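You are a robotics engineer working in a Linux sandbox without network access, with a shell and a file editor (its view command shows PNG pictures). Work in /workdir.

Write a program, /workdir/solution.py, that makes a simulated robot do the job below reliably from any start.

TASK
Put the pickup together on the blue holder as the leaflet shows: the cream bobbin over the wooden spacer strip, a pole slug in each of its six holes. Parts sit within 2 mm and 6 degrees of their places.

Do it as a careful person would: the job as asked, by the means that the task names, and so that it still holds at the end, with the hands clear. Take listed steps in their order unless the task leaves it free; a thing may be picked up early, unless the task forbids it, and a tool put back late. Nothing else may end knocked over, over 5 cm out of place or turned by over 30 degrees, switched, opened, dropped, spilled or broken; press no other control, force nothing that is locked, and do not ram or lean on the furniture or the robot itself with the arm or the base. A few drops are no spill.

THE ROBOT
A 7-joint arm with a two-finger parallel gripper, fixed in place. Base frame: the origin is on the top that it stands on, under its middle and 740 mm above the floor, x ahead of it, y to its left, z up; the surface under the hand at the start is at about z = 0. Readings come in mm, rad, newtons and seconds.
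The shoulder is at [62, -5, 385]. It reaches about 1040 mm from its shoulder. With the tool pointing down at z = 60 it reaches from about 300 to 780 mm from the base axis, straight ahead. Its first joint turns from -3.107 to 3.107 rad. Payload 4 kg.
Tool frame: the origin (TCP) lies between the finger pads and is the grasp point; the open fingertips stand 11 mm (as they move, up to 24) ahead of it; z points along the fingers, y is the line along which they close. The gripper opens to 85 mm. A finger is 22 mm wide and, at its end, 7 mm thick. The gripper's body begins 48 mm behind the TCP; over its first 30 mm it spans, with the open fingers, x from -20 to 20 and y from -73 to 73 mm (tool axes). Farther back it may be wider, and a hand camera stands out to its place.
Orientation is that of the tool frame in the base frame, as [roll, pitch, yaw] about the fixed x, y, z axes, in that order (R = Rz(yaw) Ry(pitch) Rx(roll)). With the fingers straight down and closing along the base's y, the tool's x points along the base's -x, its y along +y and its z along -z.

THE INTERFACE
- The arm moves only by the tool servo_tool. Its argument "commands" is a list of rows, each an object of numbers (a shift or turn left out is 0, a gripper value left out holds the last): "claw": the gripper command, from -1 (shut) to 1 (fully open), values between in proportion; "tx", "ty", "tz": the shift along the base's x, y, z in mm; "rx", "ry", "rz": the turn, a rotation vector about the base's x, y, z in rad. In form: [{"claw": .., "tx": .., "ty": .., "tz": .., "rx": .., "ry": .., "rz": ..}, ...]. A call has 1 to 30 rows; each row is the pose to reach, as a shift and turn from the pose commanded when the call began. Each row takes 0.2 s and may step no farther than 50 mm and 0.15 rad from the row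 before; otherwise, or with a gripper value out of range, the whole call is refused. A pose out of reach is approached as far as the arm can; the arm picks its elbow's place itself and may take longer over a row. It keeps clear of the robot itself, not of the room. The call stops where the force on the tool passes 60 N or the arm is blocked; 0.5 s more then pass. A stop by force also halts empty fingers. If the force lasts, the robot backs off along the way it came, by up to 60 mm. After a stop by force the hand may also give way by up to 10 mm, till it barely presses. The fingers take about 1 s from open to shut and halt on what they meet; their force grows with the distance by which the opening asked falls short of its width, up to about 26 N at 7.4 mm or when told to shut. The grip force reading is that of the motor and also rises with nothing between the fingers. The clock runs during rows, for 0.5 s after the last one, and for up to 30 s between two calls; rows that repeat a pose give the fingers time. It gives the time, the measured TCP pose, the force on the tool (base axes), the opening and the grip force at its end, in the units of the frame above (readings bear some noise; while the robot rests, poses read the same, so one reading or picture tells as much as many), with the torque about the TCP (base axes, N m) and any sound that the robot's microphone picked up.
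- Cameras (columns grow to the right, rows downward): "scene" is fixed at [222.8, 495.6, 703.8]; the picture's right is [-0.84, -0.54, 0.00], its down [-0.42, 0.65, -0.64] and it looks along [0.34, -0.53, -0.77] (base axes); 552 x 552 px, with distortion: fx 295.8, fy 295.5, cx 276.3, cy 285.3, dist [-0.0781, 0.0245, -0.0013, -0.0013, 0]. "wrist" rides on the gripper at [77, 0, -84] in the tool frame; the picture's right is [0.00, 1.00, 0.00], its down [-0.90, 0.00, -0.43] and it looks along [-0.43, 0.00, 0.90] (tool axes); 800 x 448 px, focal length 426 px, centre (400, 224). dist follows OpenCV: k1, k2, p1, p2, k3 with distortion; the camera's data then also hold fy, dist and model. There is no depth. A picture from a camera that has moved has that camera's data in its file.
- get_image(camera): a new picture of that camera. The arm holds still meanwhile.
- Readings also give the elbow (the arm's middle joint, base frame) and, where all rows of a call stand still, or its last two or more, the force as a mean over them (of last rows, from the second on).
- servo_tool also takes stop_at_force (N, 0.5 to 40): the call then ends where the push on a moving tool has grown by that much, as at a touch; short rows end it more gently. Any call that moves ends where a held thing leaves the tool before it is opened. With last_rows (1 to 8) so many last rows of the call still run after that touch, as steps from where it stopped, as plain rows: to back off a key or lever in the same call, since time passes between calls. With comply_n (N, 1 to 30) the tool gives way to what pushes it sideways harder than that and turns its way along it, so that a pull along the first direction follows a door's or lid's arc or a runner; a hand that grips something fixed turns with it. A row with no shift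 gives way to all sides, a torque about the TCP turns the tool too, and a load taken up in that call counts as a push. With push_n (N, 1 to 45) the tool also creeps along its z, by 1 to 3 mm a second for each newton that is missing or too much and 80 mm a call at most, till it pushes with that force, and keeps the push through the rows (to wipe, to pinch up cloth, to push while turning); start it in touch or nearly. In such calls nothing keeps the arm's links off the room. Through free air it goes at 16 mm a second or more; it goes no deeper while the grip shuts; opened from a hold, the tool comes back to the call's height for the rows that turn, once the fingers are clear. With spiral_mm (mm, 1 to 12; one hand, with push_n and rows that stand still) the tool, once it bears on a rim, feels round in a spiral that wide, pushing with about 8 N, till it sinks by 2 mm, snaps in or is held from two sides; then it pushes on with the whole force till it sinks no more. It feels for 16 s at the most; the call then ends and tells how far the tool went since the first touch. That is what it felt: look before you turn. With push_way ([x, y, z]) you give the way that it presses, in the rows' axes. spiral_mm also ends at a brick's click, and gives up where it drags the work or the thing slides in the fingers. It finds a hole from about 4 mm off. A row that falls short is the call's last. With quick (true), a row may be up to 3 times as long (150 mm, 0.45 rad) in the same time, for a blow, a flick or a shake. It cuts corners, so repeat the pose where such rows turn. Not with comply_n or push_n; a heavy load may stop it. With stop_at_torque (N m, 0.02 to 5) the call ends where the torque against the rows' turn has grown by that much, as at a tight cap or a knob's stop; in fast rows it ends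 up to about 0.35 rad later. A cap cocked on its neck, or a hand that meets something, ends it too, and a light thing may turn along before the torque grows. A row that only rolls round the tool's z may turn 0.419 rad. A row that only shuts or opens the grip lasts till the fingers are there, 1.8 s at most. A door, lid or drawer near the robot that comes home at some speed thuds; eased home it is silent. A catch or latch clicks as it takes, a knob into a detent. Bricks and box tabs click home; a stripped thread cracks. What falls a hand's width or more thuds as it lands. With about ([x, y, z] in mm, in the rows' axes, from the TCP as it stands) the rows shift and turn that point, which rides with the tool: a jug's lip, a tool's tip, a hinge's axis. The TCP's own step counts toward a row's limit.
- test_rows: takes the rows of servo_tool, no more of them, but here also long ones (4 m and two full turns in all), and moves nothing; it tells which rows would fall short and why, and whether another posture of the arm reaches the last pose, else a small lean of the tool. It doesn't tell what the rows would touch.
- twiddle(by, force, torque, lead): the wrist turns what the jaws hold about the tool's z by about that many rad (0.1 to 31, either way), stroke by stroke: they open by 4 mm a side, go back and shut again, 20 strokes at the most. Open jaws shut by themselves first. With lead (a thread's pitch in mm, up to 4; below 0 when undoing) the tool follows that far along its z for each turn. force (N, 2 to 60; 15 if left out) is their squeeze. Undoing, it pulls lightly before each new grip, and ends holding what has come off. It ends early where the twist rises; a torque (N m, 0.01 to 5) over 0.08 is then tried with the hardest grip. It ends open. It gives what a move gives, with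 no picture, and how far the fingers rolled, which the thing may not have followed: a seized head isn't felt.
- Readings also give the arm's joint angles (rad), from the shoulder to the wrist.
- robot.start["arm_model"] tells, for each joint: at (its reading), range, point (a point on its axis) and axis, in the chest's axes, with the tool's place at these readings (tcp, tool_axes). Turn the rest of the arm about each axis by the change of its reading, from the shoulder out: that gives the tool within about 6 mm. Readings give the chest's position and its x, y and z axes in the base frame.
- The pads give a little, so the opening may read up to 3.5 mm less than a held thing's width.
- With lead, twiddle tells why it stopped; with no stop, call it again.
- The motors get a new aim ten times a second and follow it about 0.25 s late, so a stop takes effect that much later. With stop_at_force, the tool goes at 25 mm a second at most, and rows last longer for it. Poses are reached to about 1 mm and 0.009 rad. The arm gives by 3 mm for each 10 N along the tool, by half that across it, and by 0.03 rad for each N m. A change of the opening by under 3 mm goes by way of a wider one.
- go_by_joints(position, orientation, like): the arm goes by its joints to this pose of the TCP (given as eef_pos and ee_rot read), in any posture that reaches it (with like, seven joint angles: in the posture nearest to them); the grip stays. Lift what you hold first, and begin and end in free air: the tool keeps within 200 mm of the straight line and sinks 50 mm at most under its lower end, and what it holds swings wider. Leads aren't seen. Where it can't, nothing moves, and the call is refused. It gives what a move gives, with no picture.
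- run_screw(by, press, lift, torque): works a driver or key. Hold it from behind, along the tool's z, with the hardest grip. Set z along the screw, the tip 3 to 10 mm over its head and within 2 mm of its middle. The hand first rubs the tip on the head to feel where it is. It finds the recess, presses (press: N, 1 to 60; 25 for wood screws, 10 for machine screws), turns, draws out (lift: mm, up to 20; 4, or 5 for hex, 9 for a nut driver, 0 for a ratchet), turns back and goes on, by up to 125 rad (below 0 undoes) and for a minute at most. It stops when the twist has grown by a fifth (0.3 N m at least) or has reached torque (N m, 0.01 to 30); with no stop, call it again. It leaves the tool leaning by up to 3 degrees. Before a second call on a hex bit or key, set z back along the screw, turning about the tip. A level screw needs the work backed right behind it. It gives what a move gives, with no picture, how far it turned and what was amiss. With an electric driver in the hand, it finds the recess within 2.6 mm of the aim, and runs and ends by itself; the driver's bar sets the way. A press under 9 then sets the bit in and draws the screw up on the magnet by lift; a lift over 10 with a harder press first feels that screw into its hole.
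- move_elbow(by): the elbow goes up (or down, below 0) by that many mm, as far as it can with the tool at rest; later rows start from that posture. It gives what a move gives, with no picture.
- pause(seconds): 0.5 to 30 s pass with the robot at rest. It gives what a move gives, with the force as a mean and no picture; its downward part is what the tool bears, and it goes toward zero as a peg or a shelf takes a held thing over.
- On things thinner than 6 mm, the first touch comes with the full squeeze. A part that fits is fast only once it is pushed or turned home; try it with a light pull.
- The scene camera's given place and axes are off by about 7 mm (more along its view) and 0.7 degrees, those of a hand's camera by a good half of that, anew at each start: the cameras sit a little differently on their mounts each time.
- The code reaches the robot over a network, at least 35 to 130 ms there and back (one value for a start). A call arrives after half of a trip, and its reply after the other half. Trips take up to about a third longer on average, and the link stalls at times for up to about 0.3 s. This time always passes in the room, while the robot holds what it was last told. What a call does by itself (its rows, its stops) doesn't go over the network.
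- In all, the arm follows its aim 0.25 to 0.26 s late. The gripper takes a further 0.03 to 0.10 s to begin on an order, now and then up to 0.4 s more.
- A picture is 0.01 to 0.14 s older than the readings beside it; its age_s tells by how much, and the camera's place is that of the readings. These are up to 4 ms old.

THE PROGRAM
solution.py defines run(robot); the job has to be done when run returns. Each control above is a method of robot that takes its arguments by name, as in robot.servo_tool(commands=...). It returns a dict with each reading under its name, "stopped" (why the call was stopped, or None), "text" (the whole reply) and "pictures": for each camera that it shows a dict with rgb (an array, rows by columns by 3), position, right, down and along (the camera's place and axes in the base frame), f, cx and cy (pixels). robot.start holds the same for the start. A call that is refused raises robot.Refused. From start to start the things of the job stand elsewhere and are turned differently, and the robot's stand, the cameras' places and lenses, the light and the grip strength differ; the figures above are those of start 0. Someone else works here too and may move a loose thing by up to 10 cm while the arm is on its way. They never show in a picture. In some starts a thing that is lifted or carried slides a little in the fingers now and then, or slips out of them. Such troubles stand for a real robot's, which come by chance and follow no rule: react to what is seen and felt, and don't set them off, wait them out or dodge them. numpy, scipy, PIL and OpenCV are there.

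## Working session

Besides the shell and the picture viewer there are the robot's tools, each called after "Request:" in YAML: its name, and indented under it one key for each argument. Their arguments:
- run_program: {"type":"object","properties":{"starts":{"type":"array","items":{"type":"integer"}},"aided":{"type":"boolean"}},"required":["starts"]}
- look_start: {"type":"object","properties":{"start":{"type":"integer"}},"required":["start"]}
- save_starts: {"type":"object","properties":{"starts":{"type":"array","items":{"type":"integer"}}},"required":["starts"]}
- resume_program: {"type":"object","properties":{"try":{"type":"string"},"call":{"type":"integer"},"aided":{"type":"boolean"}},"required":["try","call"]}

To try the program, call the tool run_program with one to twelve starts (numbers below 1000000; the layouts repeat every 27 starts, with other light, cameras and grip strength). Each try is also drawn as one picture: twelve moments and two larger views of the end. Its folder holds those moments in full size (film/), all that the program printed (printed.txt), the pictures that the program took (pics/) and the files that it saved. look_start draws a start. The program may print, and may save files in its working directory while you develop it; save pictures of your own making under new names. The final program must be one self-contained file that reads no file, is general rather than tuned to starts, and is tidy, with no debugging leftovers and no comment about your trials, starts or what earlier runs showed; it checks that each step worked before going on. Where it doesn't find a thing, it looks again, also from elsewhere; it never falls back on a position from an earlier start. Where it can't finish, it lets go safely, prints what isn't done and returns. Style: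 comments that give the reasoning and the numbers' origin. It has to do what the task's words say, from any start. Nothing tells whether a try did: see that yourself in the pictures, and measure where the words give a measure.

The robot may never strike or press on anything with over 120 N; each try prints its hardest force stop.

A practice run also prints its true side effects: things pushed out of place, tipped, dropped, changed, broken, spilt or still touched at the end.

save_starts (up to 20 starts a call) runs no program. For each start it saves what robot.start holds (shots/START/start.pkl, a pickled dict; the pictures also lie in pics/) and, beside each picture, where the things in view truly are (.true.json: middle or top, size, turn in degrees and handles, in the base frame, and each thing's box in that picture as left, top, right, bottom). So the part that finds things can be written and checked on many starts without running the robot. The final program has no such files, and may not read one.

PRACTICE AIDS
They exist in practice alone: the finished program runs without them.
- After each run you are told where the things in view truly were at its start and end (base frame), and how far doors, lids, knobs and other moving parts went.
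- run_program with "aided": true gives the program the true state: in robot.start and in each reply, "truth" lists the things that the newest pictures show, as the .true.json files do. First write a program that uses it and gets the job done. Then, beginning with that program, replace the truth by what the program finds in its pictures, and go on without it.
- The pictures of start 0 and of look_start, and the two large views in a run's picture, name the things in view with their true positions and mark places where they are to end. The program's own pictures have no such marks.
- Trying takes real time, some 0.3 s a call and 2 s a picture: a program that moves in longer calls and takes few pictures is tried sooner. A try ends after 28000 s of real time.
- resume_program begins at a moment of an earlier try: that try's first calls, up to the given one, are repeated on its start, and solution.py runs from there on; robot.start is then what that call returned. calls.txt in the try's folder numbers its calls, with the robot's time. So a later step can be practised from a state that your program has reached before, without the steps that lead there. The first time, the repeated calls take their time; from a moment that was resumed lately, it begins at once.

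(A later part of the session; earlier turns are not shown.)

```bash
cd /workdir; cat src/k_plan.py src/e_hand.py
```

```text
# ---------------------------------------------------------------------------------------------
# Choosing a grasp that works both where a part lies and where it is to go.
# ---------------------------------------------------------------------------------------------

PAD = 11.0      # half a finger's width
RELEASE = 4.0   # by how much the fingers open to let go
LEANS = np.radians([0, 8, -8, 16, -16, 25, -25, 35, -35, 45, -45, 52, -52, 58, -58])
# One finger's underside, as (x, out from the pad's face, back from the tip), and its weight as a
# share of a full hit. It is 7 mm thick at the end, 14 mm at 18 mm back and 20 mm at 36 mm back.
FINGER = np.array([(x, out, 0, 1 / 14) for x in np.linspace(-PAD, PAD, 7) for out in (0, 3.5, 7)]
                  + [(x, out, back, 1 / 14) for x in (-PAD, PAD) for out in (0, 7)
                     for back in (4, 9, 15, 24)]
                  + [(x, out, back, 1 / 20) for x in np.linspace(-PAD, PAD, 5)
                     for out, back in ((10, 9), (14, 18), (20, 36), (35, 48))])
# Points 4 mm under the spheres round the hand: a sphere's middle, and the way from there.
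BELLY = np.array([np.r_[sphere[:3], (sphere[3] + 4) * slanted(k * np.pi / 3, 0.9 * (k < 6))]
                  for sphere in BODY[:8] for k in range(7)])


class Goal:
    """A pose to put a part in, from at most so high (mm), and what it costs to choose it."""

    def __init__(self, T, drop, cost=0.0, seat=False):
        self.pose, self.drop, self.cost, self.seat = T, drop, cost, seat


class Plan:
    """tool: where to grasp; held: the part in the tool's frame; lift: over the goal, to let go."""

    def __init__(self, tool, held, width, opening, goal, lift, cost):
        self.tool, self.held, self.width, self.opening = tool, held, width, opening
        self.goal, self.lift, self.cost = goal, lift, cost


def closings(part):
    """Lines to close the fingers along: (the part's pose, the line, its angle to the faces)."""
    T = part.pose
    if part.kind is not SLUG:
        stances = [(T, axis) for axis in range(3)]
    elif abs(T[2, 2]) > 0.7:
        stances = [(T @ pose(turn=rot_z(k * np.pi / 12)), 1) for k in range(12)]
    else:
        across = unit(np.cross(UP, T[:3, 2]))
        T = pose(T[:3, 3], np.c_[np.cross(across, T[:3, 2]), across, T[:3, 2]])
        stances = [(T, 1), (T, 2)]
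    # Near the end of the arm's reach, the tool has to lean away from the robot.
    outward = unit((part.middle - SHOULDER) * [1, 1, 0])
    far = not reachable(pose(part.middle + 25 * UP, POINT_DOWN), 25)
    for stance, axis in stances:
        normal = stance[:3, axis]
        level, slope = unit(normal * [1, 1, 0]), np.arcsin(min(abs(normal[2]), 1))
        lines = [normal] * bool(0.035 < slope < 0.8) + [level] * bool(slope < 0.9)
        if far and slope < 0.9 and abs(level @ outward) > 0.4 and len(stances) < 4:
            lines += [unit(level + rise * np.sign(level @ outward) * UP) for rise in (0.13, 0.22)]
        for line in lines:
            yield stance, line, np.arccos(min(abs(line @ normal), 1))


def bites(points, shifts, least):
    """Ways to set the pads on a part's points, which are given in the tool's axes.

    Rows of: the TCP's place, the width, the depth, and a cost. The hold is the better the more
    points touch well inside both pads, and the farther the part could slide before it drops.
    """
    rows = []
    for shift in shifts:
        x, y, z = points[np.abs(points[:, 0] - shift) < PAD + 1].T
        if len(x) < 4 or np.ptp(y) > OPEN - 7:
            continue
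        sides = (y > y.max() - 0.3, y < y.min() + 0.3)
        depths = np.r_[least:7:0.5, 7:12]
        tips = max(z[side].min() for side in sides) + depths
        inside = np.minimum(tips[:, None] - z, PAD - np.abs(x - shift)).clip(0, 4)
        firms = np.min([inside[:, side].sum(1) for side in sides], 0).clip(0, 80)
        width, middle = np.ptp(y), (y.max() + y.min()) / 2
        rows += [(shift, middle, tip - tip_ahead(width), width, depth,
                  2 / np.sqrt(firm) + 4 / (depth + 2) + 0.3 * (width > 45) + (shift / 25) ** 2)
                 for tip, depth, firm in zip(tips, depths, firms) if firm > 2]
    return rows


def grasps(part):
    """Arrays over all grasps: tool poses, the part's poses, widths, skews and basic costs."""
    # The pads lose a flat side that they overlap by 2 mm, and hold it at 3 mm.
    shifts, slants, least, standing = np.arange(-24, 25, 4), LEANS, 3, False
    if part.kind is SLUG:
        standing = abs(part.pose[2, 2]) > 0.7
        shifts = np.array([-8.5, -6, 0, 6, 8.5]) if standing else np.arange(-14, 15)
        slants, least = (LEANS[:7], 3) if standing else (LEANS, 1.5)
    found = []
    for stance, line, skew in closings(part):
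        points = apply(stance, part.kind.shape.skin) - part.middle
        down = unit(line[2] * line - UP)
        for slant in slants:
            ahead = rot(line * slant) @ down
            R = np.c_[np.cross(line, ahead), line, ahead]
            for *place, width, depth, cost in bites(points @ R, shifts, least):
                # Pads that meet a standing slug only at its top can knock it over.
                cost += (1.2 * np.arccos(min(-ahead[2], 1)) + 2 * skew
                         + 0.4 * max(6 - depth, 0) * standing)
                for turn in (1, -1):
                    # A slug is best seen, and its hole too, on the camera's side of the pads.
                    hidden = 0.04 * abs(turn * place[0] + 6) * standing
                    found.append((pose(part.middle + R @ place, R * [turn, turn, 1]), stance,
                                  width, skew, cost + hidden))
    return [np.array(column) for column in zip(*found)]


def hand_points(tools, widths, openings):
    """For each tool pose, the points of the fingers and of the underside of the hand's body."""
    tips = np.array([max(tip_ahead(w), tip_ahead(o)) for w, o in zip(widths, openings)])
    x, out, back = FINGER[:, :3].T
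    # The pads' faces sweep in to the part.
    half = np.where(out > 0, openings[:, None], widths[:, None] + 1) / 2
    x, y, z = np.broadcast_arrays(x, half + out, tips[:, None] - back)
    local = np.hstack([np.dstack([x, y, z]), np.dstack([x, -y, z]),
                       np.tile(BELLY[:, :3], (len(tools), 1, 1))])
    points = local @ tools[:, :3, :3].transpose(0, 2, 1) + tools[:, None, :3, 3]
    points[:, -len(BELLY):] += BELLY[:, 3:]
    return points


class Planner:
    """Weighs grasps of one part against the bench as it is now."""

    WEIGHTS = np.r_[FINGER[:, 3], FINGER[:, 3], np.full(len(BELLY), 0.5)]

    def __init__(self, bench, terrain, part, parts, failed):
        self.bench, self.terrain, self.part, self.failed = bench, terrain, part, failed
        fixed, loose = terrain.ground, terrain.clutter.copy()
        for known in parts:
            loose[terrain.outline(apply(known.pose, known.kind.shape.skin), 2.5)] = 0
        for other in parts:
            if other is not part and not other.seated:
                terrain.stamp(loose, *other.solid)
        self.fixed, self.loose = (cv2.dilate(h, np.ones((3, 3))) for h in (fixed, loose))
        self.near = cv2.dilate(np.maximum(fixed, loose), np.ones((9, 9)))

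    def depth(self, heights, points):
        return self.terrain.read(heights, points) - points[..., 2]

    def crowding(self, points):
        """The cost of setting the fingers on loose things, or within 4 mm of anything."""
        hit = (self.depth(self.loose, points) + 0.3).clip(0, 5) @ self.WEIGHTS
        return 1.5 * hit + 0.25 * self.depth(self.near, points).clip(0, 4) @ self.WEIGHTS

    def picks(self):
        """The grasps that get down to the part, the best first."""
        tools, stances, widths, skews, costs = grasps(self.part)
        for failed in self.failed:
            apart = np.linalg.norm(tools[:, :3, 3] - failed[:3, 3], axis=1)
            across = np.linalg.norm(np.cross(tools[:, :3, 1], failed[:3, 1]), axis=1)
            costs = costs + 1.5 * np.exp(-(apart / 8) ** 2 - (across / 0.3) ** 2)
        openings = np.minimum(widths[:, None] + [9, 6, 3.5], OPEN)
        totals = []
        for opening, tight in zip(openings.T, (0, 0.15, 0.6)):
            points = hand_points(tools, widths, opening)
            gap = -self.depth(self.fixed, points).max(1)
            totals.append(costs + tight + self.crowding(points) + 0.5 * (1.4 - gap).clip(0)
                          + 99 * (gap < 0.4))
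        costs, openings = np.min(totals, 0), np.choose(np.argmin(totals, 0), openings.T)
        order = np.argsort(costs)[:(costs < 25).sum()]
        return [column[order] for column in (tools, stances, widths, openings, skews, costs)]

    def workable(self, T, width):
        above = shifted(T, 45 * UP)
        return (abs(spin_of(T)) < 2.8 and reachable(T, 6) and reachable(above, 3)
                and min(self.bench.room(P, width) for P in (T, above)) > 4)

    def plan(self, goals):
        """The cheapest way to get the part to one of the goals, or None."""
        picks, best = self.picks(), None
        # A part held by its corners turns in the fingers; the baseplate's thin edges don't.
        askew = 0.15 if self.part.kind is BASEPLATE else 0.06
        # The magnet falls the last 3 mm into a slot with 1 mm of play: the pads have to centre it.
        widest = 20 if self.part.kind is MAGNET else OPEN
        for first in range(0, len(picks[0]), 300):
            tools, stances, widths, openings, skews, costs = (c[first:first + 300] for c in picks)
            able = np.array([self.workable(T, width) for T, width in zip(tools, openings)])
            helds = np.linalg.inv(tools) @ stances
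            for goal in goals:
                bound = best.cost if best else np.inf
                ends = goal.pose @ np.linalg.inv(helds)
                live = np.flatnonzero(able & (costs + goal.cost < bound) & (ends[:, 2, 2] < -0.5)
                                      & ((skews < askew) & (widths < widest) | (not goal.seat)))
                if not len(live):
                    continue
                points = hand_points(ends[live], widths[live], widths[live] + RELEASE)
                lifts = (self.depth(self.fixed, points).max(1) + 0.6).clip(0)
                points[..., 2] += lifts[:, None]
                totals = (costs[live] + goal.cost + 0.06 * lifts + 99 * (lifts > goal.drop)
                          + (2.5 if goal.seat else 1) * np.arccos(-ends[live, 2, 2].clip(-1, 1))
                          + 1.5 * (self.depth(self.loose, points).clip(0, 5) @ self.WEIGHTS))
                for k in np.argsort(totals)[:40]:
                    n = live[k]
                    total = totals[k] + sum(0.03 * spin_of(T) ** 2 for T in (tools[n], ends[n]))
                    if total < min(bound, 40) and self.workable(ends[n], widths[n]):
                        best = Plan(tools[n], helds[n], widths[n], openings[n], goal, lifts[k], total)
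                        bound = total
            if best and best.cost < costs[-1]:
                break
        return best

    def way_out(self):
        """The level shift that takes the part most clear of its neighbours."""
        skin = apply(self.part.pose, self.part.kind.shape.skin)
        heights = np.maximum(self.fixed, self.loose)
        wide = cv2.blur(cv2.dilate(heights, np.ones((15, 15))), (15, 15))
        shifts = [rot_z(k * np.pi / 8) @ [18, 0, 0] for k in range(16)]
        return min(shifts, key=lambda shift: (
            self.depth(wide, skin + shift).clip(0, 6).mean()
            + sum(3 * (self.depth(heights, skin + share * shift) - 1).clip(0, 4).mean()
                  for share in (0.3, 0.6, 1))
            + 9 * (apply(inv(self.terrain.holder), skin + shift)[:, 1].min() < FRONT_EDGE + 20)))

    def press(self, shift):
        """The tool's pose with the shut fingertips on the part's top, to go on by a shift."""
        skin = apply(self.part.pose, self.part.kind.shape.skin)
        top = skin[skin[:, 2] > skin[:, 2].max() - 0.8].mean(0)
        spots = [(x, y, tip_ahead(0)) for x in (0, 4, -4, 8, -8) for y in (0, 2.5, -2.5, 5, -5)]
        far = not reachable(pose(top + 25 * UP, POINT_DOWN), 25)
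        tilt = 0.2 * far * np.cross(unit((top - SHOULDER) * [1, 1, 0]), UP)[:2]
        turns = [tool_turn(k * np.pi / 12, tilt) for k in range(24)]
        tools = np.array([pose(top - R @ spot, R) for spot in spots for R in turns])
        points = hand_points(tools, *np.zeros((2, len(tools))))
        costs = np.linalg.norm((tools[:, :3, 3] - top)[:, :2], axis=1) / 10
        for moved in (points, points + shift / 2, points + shift):
            costs += self.crowding(moved) + 3 * (self.depth(self.fixed, moved).max(1) + 1).clip(0)
        return next((tools[k] for k in np.argsort(costs)
                     if costs[k] < 20 and self.workable(tools[k], 0)), None)

    def clear_spots(self, length, count):
        """Poses on the board round which so long a part and the fingers have room."""
        holder, spots = self.terrain.holder, []
        x, y = np.mgrid[-length / 2 - 12:length / 2 + 13:2, -34:35:2]
        patch = np.c_[x.ravel(), y.ravel(), 0 * x.ravel()]
        heights = np.maximum(self.fixed, self.loose)
        for x in range(-170, 171, 15):
            for y in range(-55, 66, 15):
                for yaw in np.arange(4) * np.pi / 4:
                    T = holder @ pose([x, y, 0], rot_z(yaw))
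                    over = self.depth(heights, apply(T, patch))
                    # The part itself must lie on the board; the fingers may be beyond its edge.
                    if np.abs(over[(np.abs(patch[:, :2]) < [length / 2 + 8, 22]).all(1)]).max() < 2:
                        spots.append((100 * np.mean(over > 2) + np.hypot(x, y - 20) / 100, T))
        chosen = []
        for _, T in sorted(spots, key=lambda spot: spot[0]):
            if len(chosen) < count and all(np.linalg.norm(offset(T, other) / [60, 60, 1, 1, 1, 0.7])
                                           > 1 for other in chosen):
                chosen.append(T)
        return chosen

    def rims(self):
        """Clear places just inside the board's back and right edges, to stand a slug up on.

        A lying slug is taken at one corner of the leaning pads. Once it is upright, their other
        corner hangs lower than its foot, and needs the step down to the bench.
        """
        holder, heights = self.terrain.holder, np.maximum(self.fixed, self.loose)
        x, y = np.mgrid[-30:31:2, -30:31:2].reshape(2, -1)
        nearness = np.clip(1 - np.hypot(x, y) / 30, 0, 1) ** 2
        spots = [holder @ pose([*place, 0]) for place in
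                 [(x, 84.5) for x in range(-90, 191, 10)] + [(204.5, y) for y in range(20, 71, 10)]]
        chosen = []
        for T in sorted(spots, key=lambda T: abs(offset(holder, T)[0] - 60) / 200 + nearness @ (
                self.depth(heights, apply(T, np.c_[x, y, 0 * x])) > 1)):
            if len(chosen) < 5 and all(np.linalg.norm(offset(T, other)) > 35 for other in chosen):
                chosen.append(T)
        return chosen

    def stopovers(self):
        """Where to put the part down to take it anew, if it can't go straight to its seat."""
        kind = self.part.kind
        spots = self.clear_spots(kind.size.max(), 6)
        if self.part.lies:
            laid = pose(SLUG_RADIUS * UP, rot_y(np.pi / 2)) @ pose(-SLUG.middle)
            return ([Goal(T @ pose(turn=rot_z(k * np.pi / 2)) @ turn, 0.3, 3) for T in self.rims()
                     for k in range(4) for turn in kind.turns]
                    + [Goal(T @ laid @ pose(turn=rot_z(half)) @ turn, 0.8, 8) for T in spots
                       for half in (0, np.pi) for turn in kind.turns])
        # A part that can't be righted at once falls flat when it is let go aslant, or comes to
        # lie on its side if it was upside down.
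        goals = []
        for roll, pitch, cost in ((0, 0, 3), (0.35, 0, 4.5), (0.75, 0, 6.5), (1.57, 0, 8),
                                  (0, 1.0, 9)):
            if roll + pitch > max(self.part.tilt - 0.4, 0):
                continue
            for sign in (1, -1) if roll + pitch else (1,):
                R = rot_x(sign * roll) @ rot_y(sign * pitch)
                rest = pose(-(kind.shape.skin @ R[2]).min() * UP, R)
                goals += [Goal(T @ pose(turn=rot_z(half)) @ rest @ turn,
                               0.3 if kind is SLUG else 6, cost)
                          for T in spots for half in (0, np.pi) for turn in kind.turns[::2]]
        return goals


# ---------------------------------------------------------------------------------------------
# The arm and its hand.
# ---------------------------------------------------------------------------------------------

# The hand camera's nominal place in the tool frame, as the pictures' data give it.
CAMERA = pose([76.85, 0, -85.3], rot_y(np.radians(-25.5)) @ rot_z(np.pi / 2))
# From arm_model: shoulder, lengths of upper arm and forearm, wrist joint to TCP.
SHOULDER = np.array([60.0, 0.0, 385.0])
UPPER_ARM, FOREARM, WRIST = 421.0, 314.0, 309.5
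POINT_DOWN = np.diag([-1.0, 1.0, -1.0])
OPEN = 85.0


class Setback(Exception):
    """A step didn't work out."""


def tip_ahead(width):
    """How far the fingertips stand ahead of the TCP at an opening (felt on a flat top)."""
    return float(np.interp(width, [0, 8, 21, 32, 42, 53, 64, 75, 85],
                           [24.2, 24.4, 24.2, 23.6, 22.5, 20.7, 18.1, 14.8, 11.0]))


def gripper_shape(width):
    """Pads, fingers and links in the tool frame, outlined from the hand camera's pictures."""
    shape, tip, inner = Shape(), tip_ahead(width), width / 2
    for s in (1, -1):
        shape.box((-11.3, 11.3), (s * (inner - 0.4), s * (inner + 7.5)), (tip - 38, tip + 0.4))
        shape.box((-11, 11), (s * (inner + 7), s * (inner + 14)), (tip - 20, tip - 6), 0, 0)
        shape.box((-13, 13), (s * (inner + 2), s * (inner + 20)), (tip - 48, tip - 18), 0, 0)
        shape.box((-20, 20), (s * (inner + 1), s * 75), (tip - 75, tip - 40), 0, 0)
    return shape


def tool_turn(yaw, tilt=(0.0, 0.0)):
    """The tool turned by yaw about the vertical, then tilted by a level rotation vector."""
    return rot([*tilt, 0]) @ rot_z(yaw) @ POINT_DOWN


def yaw_and_tilt(T):
    tilt = swing(-UP, T[:3, 2])
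    return heading(tilt.T @ T[:3, :3] @ POINT_DOWN), rotvec(tilt)[:2]


def wrist_of(T):
    return T[:3, 3] - WRIST * T[:3, 2] - SHOULDER


def bearing(T):
    """The direction from the shoulder to the wrist, seen from above."""
    wrist = wrist_of(T)
    return np.arctan2(wrist[1], wrist[0])


def spin_of(T):
    """About the last joint's angle: 0 with the camera away from the robot, +-pi toward it."""
    return wrap(yaw_and_tilt(T)[0] - bearing(T) + np.pi)


def reachable(T, spare=12.0):
    """Whether the arm gets there with so many mm of its length to spare."""
    wrist = wrist_of(T)
    far = np.linalg.norm(wrist)
    if not 250 + spare < far < UPPER_ARM + FOREARM - spare:
        return False
    bend = np.arccos((far ** 2 + FOREARM ** 2 - UPPER_ARM ** 2) / (2 * far * FOREARM))
    forearm = rot(unit(np.cross(UP, wrist)) * bend) @ wrist / far
    return forearm @ T[:3, 2] > np.cos(1.95)   # the sixth joint ends at 2.04 rad


def way(A, B, pace=40.0, laps=0):
    """Poses from A to B, one for each row, eased in and out; laps are full turns on top."""
    (yaw, tilt), (_, tilt_b) = yaw_and_tilt(A), yaw_and_tilt(B)
    turn = wrap(spin_of(B) - spin_of(A)) + wrap(bearing(B) - bearing(A)) + 2 * np.pi * laps
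    shift = B[:3, 3] - A[:3, 3]
    count = int(np.ceil(max(np.linalg.norm(shift) / pace, abs(turn) / 0.115, 1e-6)))
    while True:
        share = np.arange(count + 1) / count
        share -= 0.2 * np.sin(2 * np.pi * share) / (2 * np.pi)
        poses = [pose(A[:3, 3] + s * shift, tool_turn(yaw + s * turn, tilt + s * (tilt_b - tilt)))
                 for s in share]
        # A row may turn by 0.15 rad.
        most = max(np.linalg.norm(offset(*pair)[3:]) for pair in zip(poses, poses[1:]))
        if most < 0.14:
            return poses[1:]
        count = int(count * most / 0.14) + 1


def shifted(T, shift):
    return pose(T[:3, 3] + shift, T[:3, :3])


class Hand:
    """Moves the tool to poses of the base frame and keeps the newest readings."""

    def __init__(self, robot):
        self.robot = robot
        self.mount_error = np.eye(4)
        self.read(robot.start)

    def read(self, reply):
        self.pose = pose(reply["eef_pos"], Rotation.from_euler("xyz", reply["ee_rot"]).as_matrix())
        self.joints = np.array(reply["joint angles"], float)
        self.width = reply["width"]
        self.stopped = reply["stopped"]
        self.reply = reply

    def look(self):
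        view = View(self.robot.get_image(camera="wrist")["pictures"]["wrist"], self)
        self.pose = view.tool
        return view

    def spin_at(self, T):
        """About the last joint's angle at T, if it turns the short way from here."""
        return self.joints[6] + wrap(spin_of(T) - spin_of(self.pose))

    def rows(self, poses):
        steps = [np.r_[T[:3, 3] - self.pose[:3, 3], rotvec(T[:3, :3] @ self.pose[:3, :3].T)]
                 for T in poses]
        return [dict(zip(("tx", "ty", "tz", "rx", "ry", "rz"), map(float, step)))
                for step in steps]

    def servo(self, rows, **options):
        try:
            self.read(self.robot.servo_tool(commands=rows, **options))
        except self.robot.Refused as refusal:
            raise Setback(str(refusal)) from refusal

    def follow(self, poses, tend_elbow=True):
        """Through free air along the poses. Tells whether the tool got to the last one."""
        while poses:
            # Rows are turns from the call's start, so that one call has to stay under half a turn.
            poses = way(self.pose, poses[0], 48) + poses[1:]
            count = int(np.ceil(len(poses) / np.ceil(len(poses) / 21)))
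            ahead, poses = poses[:count], poses[count:]
            self.servo(self.rows(ahead))
            miss = offset(self.pose, ahead[-1])
            if self.stopped or np.linalg.norm(miss[:3]) > 5 or np.linalg.norm(miss[3:]) > 0.03:
                return False
            if tend_elbow:
                self.lift_elbow()
        return True

    def go(self, T, pace=40.0):
        return self.follow(way(self.pose, T, pace), False)

    def feel(self, shift, step=1.0, force=2.5):
        """Moves by a shift in short rows till the tool touches something; tells whether it did.

        A plain call draws a fresh offset of about 0.5 mm; a complying one keeps the last.
        """
        count = max(1, int(round(np.linalg.norm(shift) / step)))
        for part in np.array_split(np.arange(count), -(-count // 30)):
            poses = [shifted(self.pose, np.multiply(shift, (k + 1) / count))
                     for k in range(len(part))]
            self.servo(self.rows(poses), stop_at_force=force, comply_n=15)
            if self.stopped:
                return True
        return False

    def rub(self, shift, force=4.0):
        """Draws the tool along by a level shift while it presses down."""
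        count = int(np.linalg.norm(shift) / 1.5) + 1
        shares = np.r_[0, 0, np.arange(1, count + 1) / count, 1, 1, 1]
        self.servo(self.rows([shifted(self.pose, share * shift) for share in shares]), push_n=force)

    def grip(self, width):
        claw = float(np.clip(width / (OPEN / 2) - 1, -1, 1))
        self.servo([{"claw": claw}])

    def lift_elbow(self):
        """Left to itself, the elbow drifts sideways and down, to where the leaflets stand."""
        wrist = wrist_of(self.pose)
        far = np.linalg.norm(wrist)
        along = (UPPER_ARM ** 2 - FOREARM ** 2 + far ** 2) / (2 * far)
        most = np.sqrt(max(UPPER_ARM ** 2 - along ** 2, 0)) * np.hypot(*wrist[:2]) / far
        now = self.reply["elbow"][2] - SHOULDER[2] - along * wrist[2] / far
        if now < 0.6 * most - 15:
            print(f"  elbow {now:.0f} of {most:.0f}", self.joints.round(1))  # DEV
            with suppress(self.robot.Refused):
                self.read(self.robot.move_elbow(by=float(0.9 * most - now)))

    def untwist(self):
        """Takes the arm by its joints to a posture like the one it began in; the tool stays."""
        like = np.array(self.robot.start["joint angles"], float)
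        like[0] += bearing(self.pose) - np.arctan2(*self.robot.start["eef_pos"][1::-1])
        like[6] = spin_of(self.pose)
        with suppress(self.robot.Refused):
            self.read(self.robot.go_by_joints(
                position=self.pose[:3, 3].tolist(), like=like.tolist(),
                orientation=Rotation.from_matrix(self.pose[:3, :3]).as_euler("xyz").tolist()))
```

```bash
cd /workdir; cat src/j_search.py src/f_parts.py
```

```text
# ---------------------------------------------------------------------------------------------
# Finding parts: their colour tells where to try, their edges in several pictures decide.
# ---------------------------------------------------------------------------------------------

class Part:
    def __init__(self, kind, T, score):
        self.kind, self.pose, self.score = kind, T, score
        self.placed = False    # let go over its seat
        self.seated = False    # and seen to be in it
        self.troubles = 0      # tries since it was last in the fingers

    @property
    def middle(self):
        return apply(self.pose, self.kind.middle)

    @property
    def lies(self):
        """Whether it is a slug that has fallen over."""
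        return self.kind is SLUG and abs(self.pose[2, 2]) < 0.7

    @property
    def tilt(self):
        """How far it is from the right way up."""
        return min(lean(self.pose @ turn) for turn in self.kind.turns)

    @property
    def solid(self):
        return self.kind.shape, self.pose


def suits(colours, tinted):
    """For each tint, from 0 to 1, how well it suits one of the colours."""
    return np.max([np.prod([within(tinted[..., k], *ranges[k], soft)
                            for k, soft in enumerate((0.03, 0.04, 0.15))], 0)
                   for ranges in colours], 0)


def coloured(terrain, kind, view):
    return suits(kind.tints, terrain.tinted(view)) * terrain.over_bench(view)


def colour_at(terrain, colours, view, points, others):
    """How well the picture suits the colours at points; nan where they aren't to be seen."""
    flat = points.reshape(-1, 3)
    pixels, shown = view.shows(flat)
    for shape, place in others:
        shown[shown] = ~shape.hides(apply(inv(place), flat[shown]), apply(inv(place), view.eye))
    votes = suits(colours, tints(sample(view.image, pixels)) - terrain.wood)
    votes = np.where(shown, votes * terrain.over_bench(view, *pixels.T), np.nan)
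    return votes.reshape(points.shape[:-1])


def mean_seen(votes, least, otherwise=0.0):
    """The mean of the votes that aren't nan, made up to at least so many with another value."""
    count = np.isfinite(votes).sum()
    return (np.nansum(votes) + otherwise * max(least - count, 0)) / max(count, least)


def best_views(views, kind, T, count):
    """The views that show a part at T whole and near, from as many sides as may be."""
    middle, points, chosen = apply(T, kind.middle), apply(T, kind.shape.skin[::9]), []
    merits = {view: view.shows(points)[1].mean() ** 2 / np.linalg.norm(view.eye - middle)
              for view in views}
    while len(chosen) < count and max(merits.values(), default=0) > 0:
        chosen.append(max(merits, key=merits.get))
        del merits[chosen[-1]]
        for view in merits:
            apart = np.linalg.norm(unit(view.eye - middle) - unit(chosen[-1].eye - middle))
            merits[view] *= min(1, 0.5 + apart)
    return chosen


def peaks(score, count, apart, least):
    """Row and column of the highest peaks that are so many cells apart."""
    score = score.copy()
    for _ in range(count):
        row, column = np.unravel_index(score.argmax(), score.shape)
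        if score[row, column] < least:
            return
        yield row, column
        cv2.circle(score, (int(column), int(row)), apart, -1, -1)


def open_cells(terrain, parts, grow):
    """The cells of the bench that no known loose part covers."""
    free = terrain.on_bench.copy()
    for part in parts:
        if not part.seated:
            free &= ~terrain.outline(apply(part.pose, part.kind.shape.skin), grow)[::2, ::2]
    return free


def likely_poses(terrain, kind, views, parts):
    """Level poses in which a patch of the kind's colour has the kind's size, the best first."""
    length, width, height = kind.size
    # A long part rests on the highest ground under it.
    points = terrain.grid.copy()
    points[..., 2] = ndimage.maximum_filter(points[..., 2], 12) + height
    votes, seen = gather(views, lambda view: coloured(terrain, kind, view), points)
    votes = votes / np.maximum(seen, 1.5) * open_cells(terrain, parts, 1)
    y, x = np.mgrid[-50:51:2, -50:51:2]
    yaws, scores = np.arange(72) * np.pi / 36, []
    # The second half turn is for the part on its side.
    for yaw in yaws:
        beyond = np.maximum(np.abs(x * np.cos(yaw) + y * np.sin(yaw)) - length / 2,
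                            np.abs(y * np.cos(yaw) - x * np.sin(yaw))
                            - (width if yaw < 3.14 else height) / 2)
        inside, around = np.clip(0.5 - beyond / 2, 0, 1), (beyond > 2) & (beyond < 7)
        scores.append(cv2.filter2D(votes, -1, inside / inside.sum() - around / around.sum())
                      * (1 if yaw < 3.14 else 0.7))
    for row, column in peaks(np.max(scores, 0), 8, 14, 0.08):
        yaw = yaws[np.argmax([score[row, column] for score in scores])]
        yield pose(points[row, column] - height * UP, rot_z(heading(terrain.holder) + yaw))


def attitudes(terrain, kind, T):
    """Poses about a level one: as it is, then leaning on something, on its side or upside down."""
    middle = apply(T, kind.middle)
    for roll, pitch in ((0, 0), (0, 0.15), (0, -0.15), (0.45, 0), (-0.45, 0), (0.9, 0), (-0.9, 0),
                        (1.57, 0), (-1.57, 0), (3.14, 0)):
        for yaw in (0, np.pi) if len(kind.turns) == 1 else (0,):
            R = T[:3, :3] @ rot_z(yaw) @ rot_y(pitch) @ rot_x(roll)
            start = pose(middle - R @ kind.middle, R)
            # By an edge, it isn't known yet whether the part lies on the upper or lower level.
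            points = apply(start, kind.shape.skin)
            ground = terrain.read(terrain.ground, points)
            low, high = ground.min() - points[:, 2].min(), (ground - points[:, 2]).max()
            for rise in (low, high) if high - low > 3 else (high,):
                yield shifted(start, rise * UP)


def likeness(terrain, kind, T, views, others):
    """From 0 to 1, how well edges and colours bear out that a part of the kind is at T."""
    def colour(shares, along=0):
        points = apply(T, kind.middle + kind.size * np.array(shares) + [along, 0, 0])
        return np.array([colour_at(terrain, kind.tints, view, points, others) for view in views])

    inner = colour([(x, y, z) for x in np.linspace(-0.4, 0.4, 11) for y in (-0.3, 0.3)
                    for z in (0, 0.4)])
    # A longer thing or a shadow of the same colour goes on beyond the ends.
    beyond = kind.shape.skin[:, 0].max() + 7
    ends = [mean_seen(colour([(0, y, 0.4) for y in (-0.2, 0, 0.2)], s * beyond), 3, 0.5)
            for s in (1, -1)]
    # Nothing lies under the bench's top, or in something else.
    skin = apply(T, kind.shape.skin)
    sunk = terrain.ground.min() - skin[:, 2].min()
    for shape, place in others:
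        sunk = max(sunk, -np.percentile(shape.distance(apply(inv(place), skin[::5])), 5))
    return (match(kind.shape, T, views, others, 1.5 * kind.size[0]) * within(sunk, -np.inf, 2.5, 3)
            * min(1, 0.2 + mean_seen(inner, 44)) * (1 - 0.4 * max(ends)))


def best_fit(shape, starts, views, reaches, others, spread=None):
    """Fits from each start; gives (match, pose) of each, the best first."""
    poses = [fit(shape, start, views, reaches, others, spread=spread) for start in starts]
    return sorted(((match(shape, T, views, others), T) for T in poses), key=lambda f: -f[0])


def polish(shape, T, views, others):
    """A fit can catch on a neighbouring edge; starts a little aside get it out of that."""
    steps = np.diag([3, 2.5, 2.5, 0.2, 0.06, 0.06])
    score, T = best_fit(shape, [T], views, (4, 3, 2, 2, 1.5, 1.5), others)[0]
    for _ in range(3):
        starts = [nudge(T, sign * step) for step in steps for sign in (1, -1)]
        better, found = best_fit(shape, starts, views, (4, 3, 2, 1.5), others)[0]
        if better < score + 0.02:
            break
        score, T = best_fit(shape, [found], views, (1.5, 1.5), others)[0]
    return T


def fit_any_way(terrain, kind, T, views, others):
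    """The best pose near T, however the part may lie. The right way up is the likeliest."""
    def merit(found):
        return found[0] - 0.08 * (Part(kind, found[1], 0).tilt > 1.2)

    shape, tries = kind.shape, []
    for start in attitudes(terrain, kind, T):
        start = fit(shape, start, views[:3], (9, 7, 5), others,
                    spread=[10, 10, 2, 0.005, 0.005, 0.5])
        tries += best_fit(shape, [start], views[:3], (5, 3, 2), others)
        if len(tries) >= 4 and max(score for score, _ in tries) > 0.62:
            break
    starts = [found for _, found in sorted(tries, key=merit)[-4:]]
    tries = sorted(best_fit(shape, starts, views, (4, 3, 2, 1.5), others), key=merit)
    if tries[-1][0] > 0.25:
        polished = [polish(shape, T, views[:4], others) for _, T in tries[-2:]]
        tries = [(match(shape, T, views, others), T) for T in polished]
    return max(tries, key=merit)[1]


def find_part(terrain, kind, views, parts):
    """The best of the places where a long part may be, or None."""
    best = None
    for T in likely_poses(terrain, kind, views, parts):
        near = best_views(views, kind, T, 5)
        others = terrain.around(T, parts)
        T = fit_any_way(terrain, kind, T, near, others)
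        part = Part(kind, T, likeness(terrain, kind, T, near, others))
        if part.score > (best.score if best else 0.3):
            best = part
        if part.score > 0.55:
            break
    return best


def slug_poses(foot):
    """A slug over a point of the ground: standing, and lying in any of eight directions."""
    lying = [rot_z(k * np.pi / 8) @ rot_y(np.pi / 2) for k in range(8)]
    return [pose(foot)], [pose(foot + SLUG_RADIUS * UP - R @ SLUG.middle, R) for R in lying]


def slug_likeness(terrain, T, views, others):
    """A slug's sides mirror the ground, but the top of a standing one is a grey spot, and along
    a lying one runs a grey streak. Unlike other things' edges, these end on all four sides."""
    standing, middle = abs(T[2, 2]) > 0.7, apply(T, SLUG.middle)
    stations, lanes = np.meshgrid([-1, 0, 1], np.linspace(-1.6, 1.6, 5), indexing="ij")
    long, wide, end = (1, 0.5, 5) if standing else (4, 1, 11)
    zones = np.array([np.dstack([x + length * stations, y + wide * lanes]) for x, y, length in (
        (0, 0, long), (0, 6, long), (0, -6, long), (end, 0, 1), (-end, 0, 1))])
    votes = [np.zeros((7, 0))]
    for view in views:
        sight = unit(middle - view.eye)
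        across = unit(np.cross(sight, T[:3, 0 if standing else 2]))
        if standing:
            points = middle + 7.2 * UP + zones @ [np.cross(across, sight), across]
            points[0, ..., 2] = middle[2] + 7.2
        else:
            points = middle - SLUG_RADIUS * sight + zones @ [T[:3, 2], across]
        # Known parts that show beside it don't count: the sides' points are put behind those.
        for shape, place in others[2:]:
            behind = view.eye + 1.3 * (points[1:] - view.eye)
            covered = shape.hides(apply(inv(place), behind.reshape(-1, 3)),
                                  apply(inv(place), view.eye)).reshape(4, 3, 5)
            points[1:][covered] = behind[covered]
        votes.append(np.fmax.reduce(np.vstack([
            colour_at(terrain, [GREY], view, points, others),
            colour_at(terrain, [GREEN], view, points[1:3], others)]), 2))
    spot, *sides, left, right = np.hstack(votes)
    # On the green mailer's rim there is a white tab of about a slug's length.
    tab = abs(mean_seen(left, 1) - mean_seen(right, 1)) * (not standing)
    # One side may have a grey neighbour.
    sides = np.sort([mean_seen(side, 3, 0.3) for side in sides]) @ [0, 0, 0.65, 0.35]
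    # The ends and screws of bigger things look much alike, but have no free air round them.
    ring = middle + [rot_z(k * np.pi / 8) @ [9, 0, 0] for k in range(16)]
    taken = terrain.read(terrain.clutter, ring) > terrain.read(terrain.ground, ring) + 6
    for shape, place in others:
        taken &= shape.distance(apply(inv(place), ring)) > 4
    return (match(SLUG.shape, T, views, others, 60) * max(mean_seen(spot, 6) - sides, 0)
            * max(1 - 1.5 * taken.mean(), 0.5) * (1 - 0.55 * tab))


def fit_slug(terrain, starts, views, others):
    """A slug either stands or lies on something level; only the mailer's 2 mm aren't known."""
    standing = abs(starts[0][2, 2]) > 0.7
    spread = [5, 5, 1, 0.002, 0.002, 0.002] if standing else [1, 5, 5, 0.5, 0.002, 0.002]
    _, T = best_fit(SLUG.shape, starts, views, (5, 4, 3, 2), others, spread)[0]
    T = fit(SLUG.shape, T, views, (2, 1.5, 1.5), others, spread=spread)
    return Part(SLUG, T, slug_likeness(terrain, T, views, others))


def find_slugs(terrain, views, parts):
    """All that look like slugs, the likeliest first. Their sides mirror what is about, but the
    top of a standing one is grey, and so is a streak along the back of a lying one."""
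    grey = {view: coloured(terrain, SLUG, view) for view in views}
    odd = {view: np.maximum(grey[view], 0.6 - terrain.bare(view)) * terrain.over_bench(view)
           for view in views}
    # The print on the boxes has grey spots too.
    free = open_cells(terrain, parts, 2) & ~ndimage.binary_erosion(
        terrain.clutter[::2, ::2] > terrain.grid[..., 2] + 8, np.ones((5, 5)), border_value=1)
    found = []
    for lying, (images, height) in enumerate(((grey, SLUG_LENGTH), (odd, 1.6 * SLUG_RADIUS))):
        votes, seen = gather(views, images.get, terrain.grid + height * UP)
        votes = votes / np.maximum(seen, 2)
        spot = cv2.GaussianBlur(votes, (0, 0), 0.8) - cv2.blur(votes, (9, 9))
        for row, column in peaks(spot * free, 30, 3, 0.08):
            starts = slug_poses(terrain.grid[row, column])[lying]
            near = best_views(views, SLUG, starts[0], 5)
            found.append(fit_slug(terrain, starts, near, terrain.around(starts[0], parts)))
    slugs = []
    for part in sorted(found, key=lambda part: -part.score):
        if part.score > 0.15 and all(np.linalg.norm(part.middle - s.middle) > 7 for s in slugs):
            slugs.append(part)
    return slugs


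def bedded(terrain, shape, T, views, others):
    """A level pose set down on the ground, if it is near it.

    The shadow at a part's foot hides its lowest edges, so that it seems up to 1 mm too high.
    """
    gap = terrain.gap_under(shape, T)
    if abs(gap) > 1.6:
        return T
    upright = np.abs(T[2, :3]) > 0.7
    return fit(shape, shifted(T, -gap * UP), views, (2, 1.5, 1.5), others,
               spread=np.r_[np.where(upright, 0.01, 2), np.where(upright, 0.1, 1e-4)])


def screws_seen(T, views):
    """Whether the black bobbin's screw heads are on the face where its pose T has them.

    Both faces have the same outline, but the heads are over twice as bright as the flange.
    """
    votes = 0
    for view in views:
        facing = unit(apply(inv(T), view.eye) - BLACK.middle)[2]
        z = 12.7 if facing > 0 else -0.7
        heads, flange = (view.shows(apply(T, [(x, y, z) for x in HOLE_XS for y in ys]))
                         for ys in ((-1.2, 1.2), (-6.5, 6.5)))
        if abs(facing) > 0.25 and min(heads[1].sum(), flange[1].sum()) > 5:
            heads, flange = (np.median(sample(view.image, pixels[shown])) + 0.03
                             for pixels, shown in (heads, flange))
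            votes += facing * np.clip(np.log(heads / flange) - 0.25, -0.25, 0.5)
    return votes >= 0


def refit_part(terrain, part, views, others):
    """A long part as close pictures show it near where it was thought to be."""
    kind, shape = part.kind, part.kind.shape
    score, T = best_fit(shape, [part.pose], views, (6, 4, 3, 2, 1.5, 1.5), others)[0]
    if score < 0.62:
        T = polish(shape, T, views, others)
    if match(shape, T, views, others) < 0.45:
        R = rot_z(heading(part.pose))
        any_way = fit_any_way(terrain, kind, pose(part.middle - kind.middle, R), views, others)
        T = max(T, any_way, key=lambda found: match(shape, found, views, others))
    if kind is BASEPLATE:
        # Only the keeper bar tells its ends apart.
        turned = polish(shape, T @ pose(turn=rot_z(np.pi)), views, others)
        T = max(T, turned, key=lambda found: match(shape, found, views, others))
    if kind is BLACK and not screws_seen(T, views):
        T = fit(shape, T @ WHITE.turns[2], views, (4, 3, 2, 1.5, 1.5), others)
    # Shadows make a thin part seem to lean a little. Lying level is the likelier, if it fits.
    face = np.abs(T[2, :3]).argmax()
    R = swing(T[:3, face] * np.sign(T[2, face]), UP) @ T[:3, :3]
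    spread = np.r_[5, 5, 5, np.where(np.arange(3) == face, 0.5, 1e-4)]
    score, level = best_fit(shape, [pose(apply(T, kind.middle) - R @ kind.middle, R)], views,
                            (3, 2, 1.5, 1.5), others, spread)[0]
    found = Part(kind, T, likeness(terrain, kind, T, views, others))
    if score > match(shape, T, views, others) - 0.05:
        found.pose = bedded(terrain, shape, level, views, others)
    return found


def refit_slug(terrain, part, views, others):
    """A slug as close pictures show it near where it was thought to be."""
    T = part.pose @ SLUG.turns[int(part.pose[2, 2] < -0.7)]
    if part.placed:
        # In its hole it shows hardly more than its top. If it stuck on the way down, its sides show.
        spread = [2, 2, 1, 0.002, 0.002, 0.002]
        score, high = best_fit(SLUG.shape, [pose(T[:3, 3] + rise * UP) for rise in (3, 6, 9, 12)],
                               views, (4, 3, 2, 1.5, 1.5), others, spread)[0]
        print(f"  stuck? {score:.2f}", (high - T)[:3, 3].round(1), filled(views, T))  # DEV
        if score > 0.5 and high[2, 3] > T[2, 3] + 2.5:
            return Part(SLUG, high, score)
        return Part(SLUG, T, float(filled(views, T)))
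    if T[2, 2] > 0.7:
        gap = terrain.gap_under(SLUG.shape, T)
        starts = [pose(T[:3, 3] - drop * UP) for drop in ((gap,) if abs(gap) < 4 else (0, gap))]
    else:
        starts = [pose(part.middle - R @ SLUG.middle, R) for R in
                  [rot_z(np.arctan2(T[1, 2], T[0, 2]) + turn) @ rot_y(np.pi / 2)
                   for turn in (0, 0.3, -0.3)]]
    found = fit_slug(terrain, starts, views, others)
    found.pose = bedded(terrain, SLUG.shape, found.pose, views, others)
    return found


def filled(views, T):
    """Whether there is a slug in the cream bobbin's hole at T.

    An empty hole has at most 0.3 of the flange's brightness, a slug's top at least 0.5.
    """
    top = apply(T, [(x, y, SLUG_LENGTH) for x in (-0.8, 0.8) for y in (-0.8, 0.8)])
    flange = apply(T, [(x, y, 12) for x in (-3, 0, 3) for y in (-6, 6)])
    ratios = [sample(view.image, view.project(top)[0]).mean()
              / np.median(sample(view.image, view.project(flange)[0]))
              for view in views if view.shows(top)[1].all()]
    return len(ratios) > 0 and np.median(ratios) > 0.42


# ---------------------------------------------------------------------------------------------
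# The parts. All sizes were measured with the hand camera, by fitting these models to close
# pictures from several sides. Each part's origin is the middle of its underside, x its long way.
# ---------------------------------------------------------------------------------------------

BOARD_TOP = 8.7
HOLDER_TOP = 16.0
PIN_X, PIN_Y = 31.0, 9.6                  # the baseplate's four brass pins
PLATE_TOP = 10.0
HOLE_XS = 10.0 * (np.arange(6) - 2.5)     # a bobbin's poles
SLUG_RADIUS, SLUG_LENGTH = 2.4, 14.0


def holder_shape():
    # Its edges are bevelled, so that they show 0.3 mm inside the 112 x 60 mm block.
    shape = Shape(3.0).box((-55.7, 55.7), (-29.7, 29.7), (0, HOLDER_TOP), foot=0.5)
    for s in (1, -1):
        shape.peg(s * 41, 0, 1.9, (HOLDER_TOP, HOLDER_TOP + 5))
    return shape


def board_shape():
    """What is fixed round the holder, in its frame: board, brown rack and four wooden rests."""
    shape = Shape(6.0).box((-210, 210), (-90, 90), (-BOARD_TOP, 0), 0.3, 0)
    shape.box((85, 195), (-73, 3), (0, 4))
    for x in (-163, -117):
        for y in (64, 22):
            shape.box((x - 3, x + 3), (y - 11, y + 11), (0, 8), 0.3, 0)
    return shape


def baseplate_shape():
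    """The dark keeper bar lies on its -y side."""
    shape = Shape().box((-35.1, 35.1), (-18.9, 18.9), (PLATE_TOP - 1.5, PLATE_TOP))
    shape.box((-34.9, 34.9), (-12.7, -6.6), (PLATE_TOP, PLATE_TOP + 3.9))
    for s in (1, -1):
        shape.box((s * 35, s * 47.4), (-6.9, 6.9), (0, 1.9))
        shape.box((s * 33.5, s * 35), (-6.9, 6.9), (0, PLATE_TOP - 1.5), 0, 0)
        shape.ring(s * 41, 0, 1.9, 2.6)
        shape.box((s * 29, s * 32.5), (-4.9, 4.9), (PLATE_TOP, PLATE_TOP + 3), 0.6, 0.2)
        shape.peg(s * PIN_X, PIN_Y, 1.3, (PLATE_TOP, 21))
        shape.peg(s * PIN_X, -PIN_Y, 1.3, (PLATE_TOP + 3.9, 21))
    return shape


def spacer_shape():
    shape = Shape().box((-35, 35), (-3.1, 3.1), (0, 4))
    for s in (1, -1):
        shape.ring(s * PIN_X, 0, 4, 1.87).ring(s * PIN_X, 0, 0, 1.87, -1)
    return shape


def magnet_shape():
    return Shape().box((-27.95, 27.95), (-6, 6), (0, 3.9))


def bobbin_shape(screws):
    shape = Shape().stadium(26.65, 9.25, (11, 12)).stadium(26.65, 9.25, (0, 1), 0.5, 0.5)
    shape.stadium(26.65, 8.6, (1, 11), 0, 0, wall=1)
    for z, face in ((12, 1), (0, -1)):
        for x in (PIN_X, -PIN_X):
            shape.ring(x, 0, z, 1.75, face, 0.4 if screws else 1)
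        for x in HOLE_XS:
            if not screws:
                shape.ring(x, 0, z, 2.6, face)
            elif face > 0:
                shape.ring(x, 0, 13.4, 2.6).peg(x, 0, 2.4, (12, 13.3), wall=0)
    return shape


def slug_shape():
    shape = Shape(1.2).peg(0, 0, SLUG_RADIUS, (0.3, SLUG_LENGTH - 0.4))
    shape.ring(0, 0, SLUG_LENGTH - 0.3, 2.3, 1, height=SLUG_LENGTH)
    return shape.ring(0, 0, 0.3, 2.3, -1, height=SLUG_LENGTH)


class Kind:
    """What there is to know about a sort of part.

    tints: ranges of the colours it shows, as they differ from the wood's (see tints()).
    turns: the turns after which it is the same part. entry: how high over its seat it first can
    catch on something. drop: from how high it may be let go, being guided the rest of the way.
    least: the likeness (see likeness()) that close pictures give it, and not its look-alikes.
    """

    def __init__(self, name, shape, size, tints, turns, entry, drop, least):
        self.name, self.shape, self.size, self.tints = name, shape, np.array(size), tints
        self.turns = [pose(self.middle - R @ self.middle, R) for R in turns]
        self.entry, self.drop, self.least = entry, drop, least

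    @property
    def middle(self):
        return self.size[2] / 2 * UP


GREY = ((-0.3, -0.05), (-0.5, -0.09), (-1.2, 1))
DARK = ((-0.3, -0.03), (-0.5, -0.2), (-3, -0.5))
SHEEN = ((-0.3, -0.04), (-0.5, -0.12), (-3, -0.85))   # a dark face that mirrors the wood a little
SLATE = ((-0.3, -0.07), (-0.5, -0.2), (-0.5, -0.1))   # or the lamp
CREAM = ((-0.3, -0.06), (-0.3, -0.07), (0, 1))
RED_WOOD = ((0.3, 0.52), (-0.08, 0.15), (-1.1, -0.2))
GREEN = ((-0.75, -0.45), (-0.1, 0.1), (-3, 1))
COPPER = ((0.3, 1.2), (0.1, 1), (-2, 0.2))
END_FOR_END = [np.eye(3), rot_z(np.pi)]
ANY_WAY = END_FOR_END + [rot_x(np.pi), rot_y(np.pi)]

HOLDER, BOARD = holder_shape(), board_shape()
BASEPLATE = Kind("baseplate", baseplate_shape(), (76, 38, 10), [GREY], [np.eye(3)], 6, 3, 0.3)
SPACER = Kind("spacer strip", spacer_shape(), (70, 6.2, 4), [RED_WOOD], ANY_WAY, 12, 6, 0.33)
MAGNET = Kind("magnet", magnet_shape(), (56, 12, 3.9), [DARK, SHEEN, SLATE], ANY_WAY,
              4, 4.4, 0.42)
BLACK = Kind("black bobbin", bobbin_shape(True), (70, 18.5, 12), [DARK, COPPER], END_FOR_END,
             8, 4, 0.28)
WHITE = Kind("cream bobbin", bobbin_shape(False), (70, 18.5, 12), [CREAM, COPPER], ANY_WAY,
             12, 6.5, 0.33)
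SLUG = Kind("pole slug", slug_shape(), (4.8, 4.8, SLUG_LENGTH), [GREY],
            [np.eye(3), rot_x(np.pi)], 12, 8.5, 0.21)
HOLDER_KIND = Kind("holder", HOLDER, (112, 60, HOLDER_TOP), [], END_FOR_END, 0, 0, 0)
```

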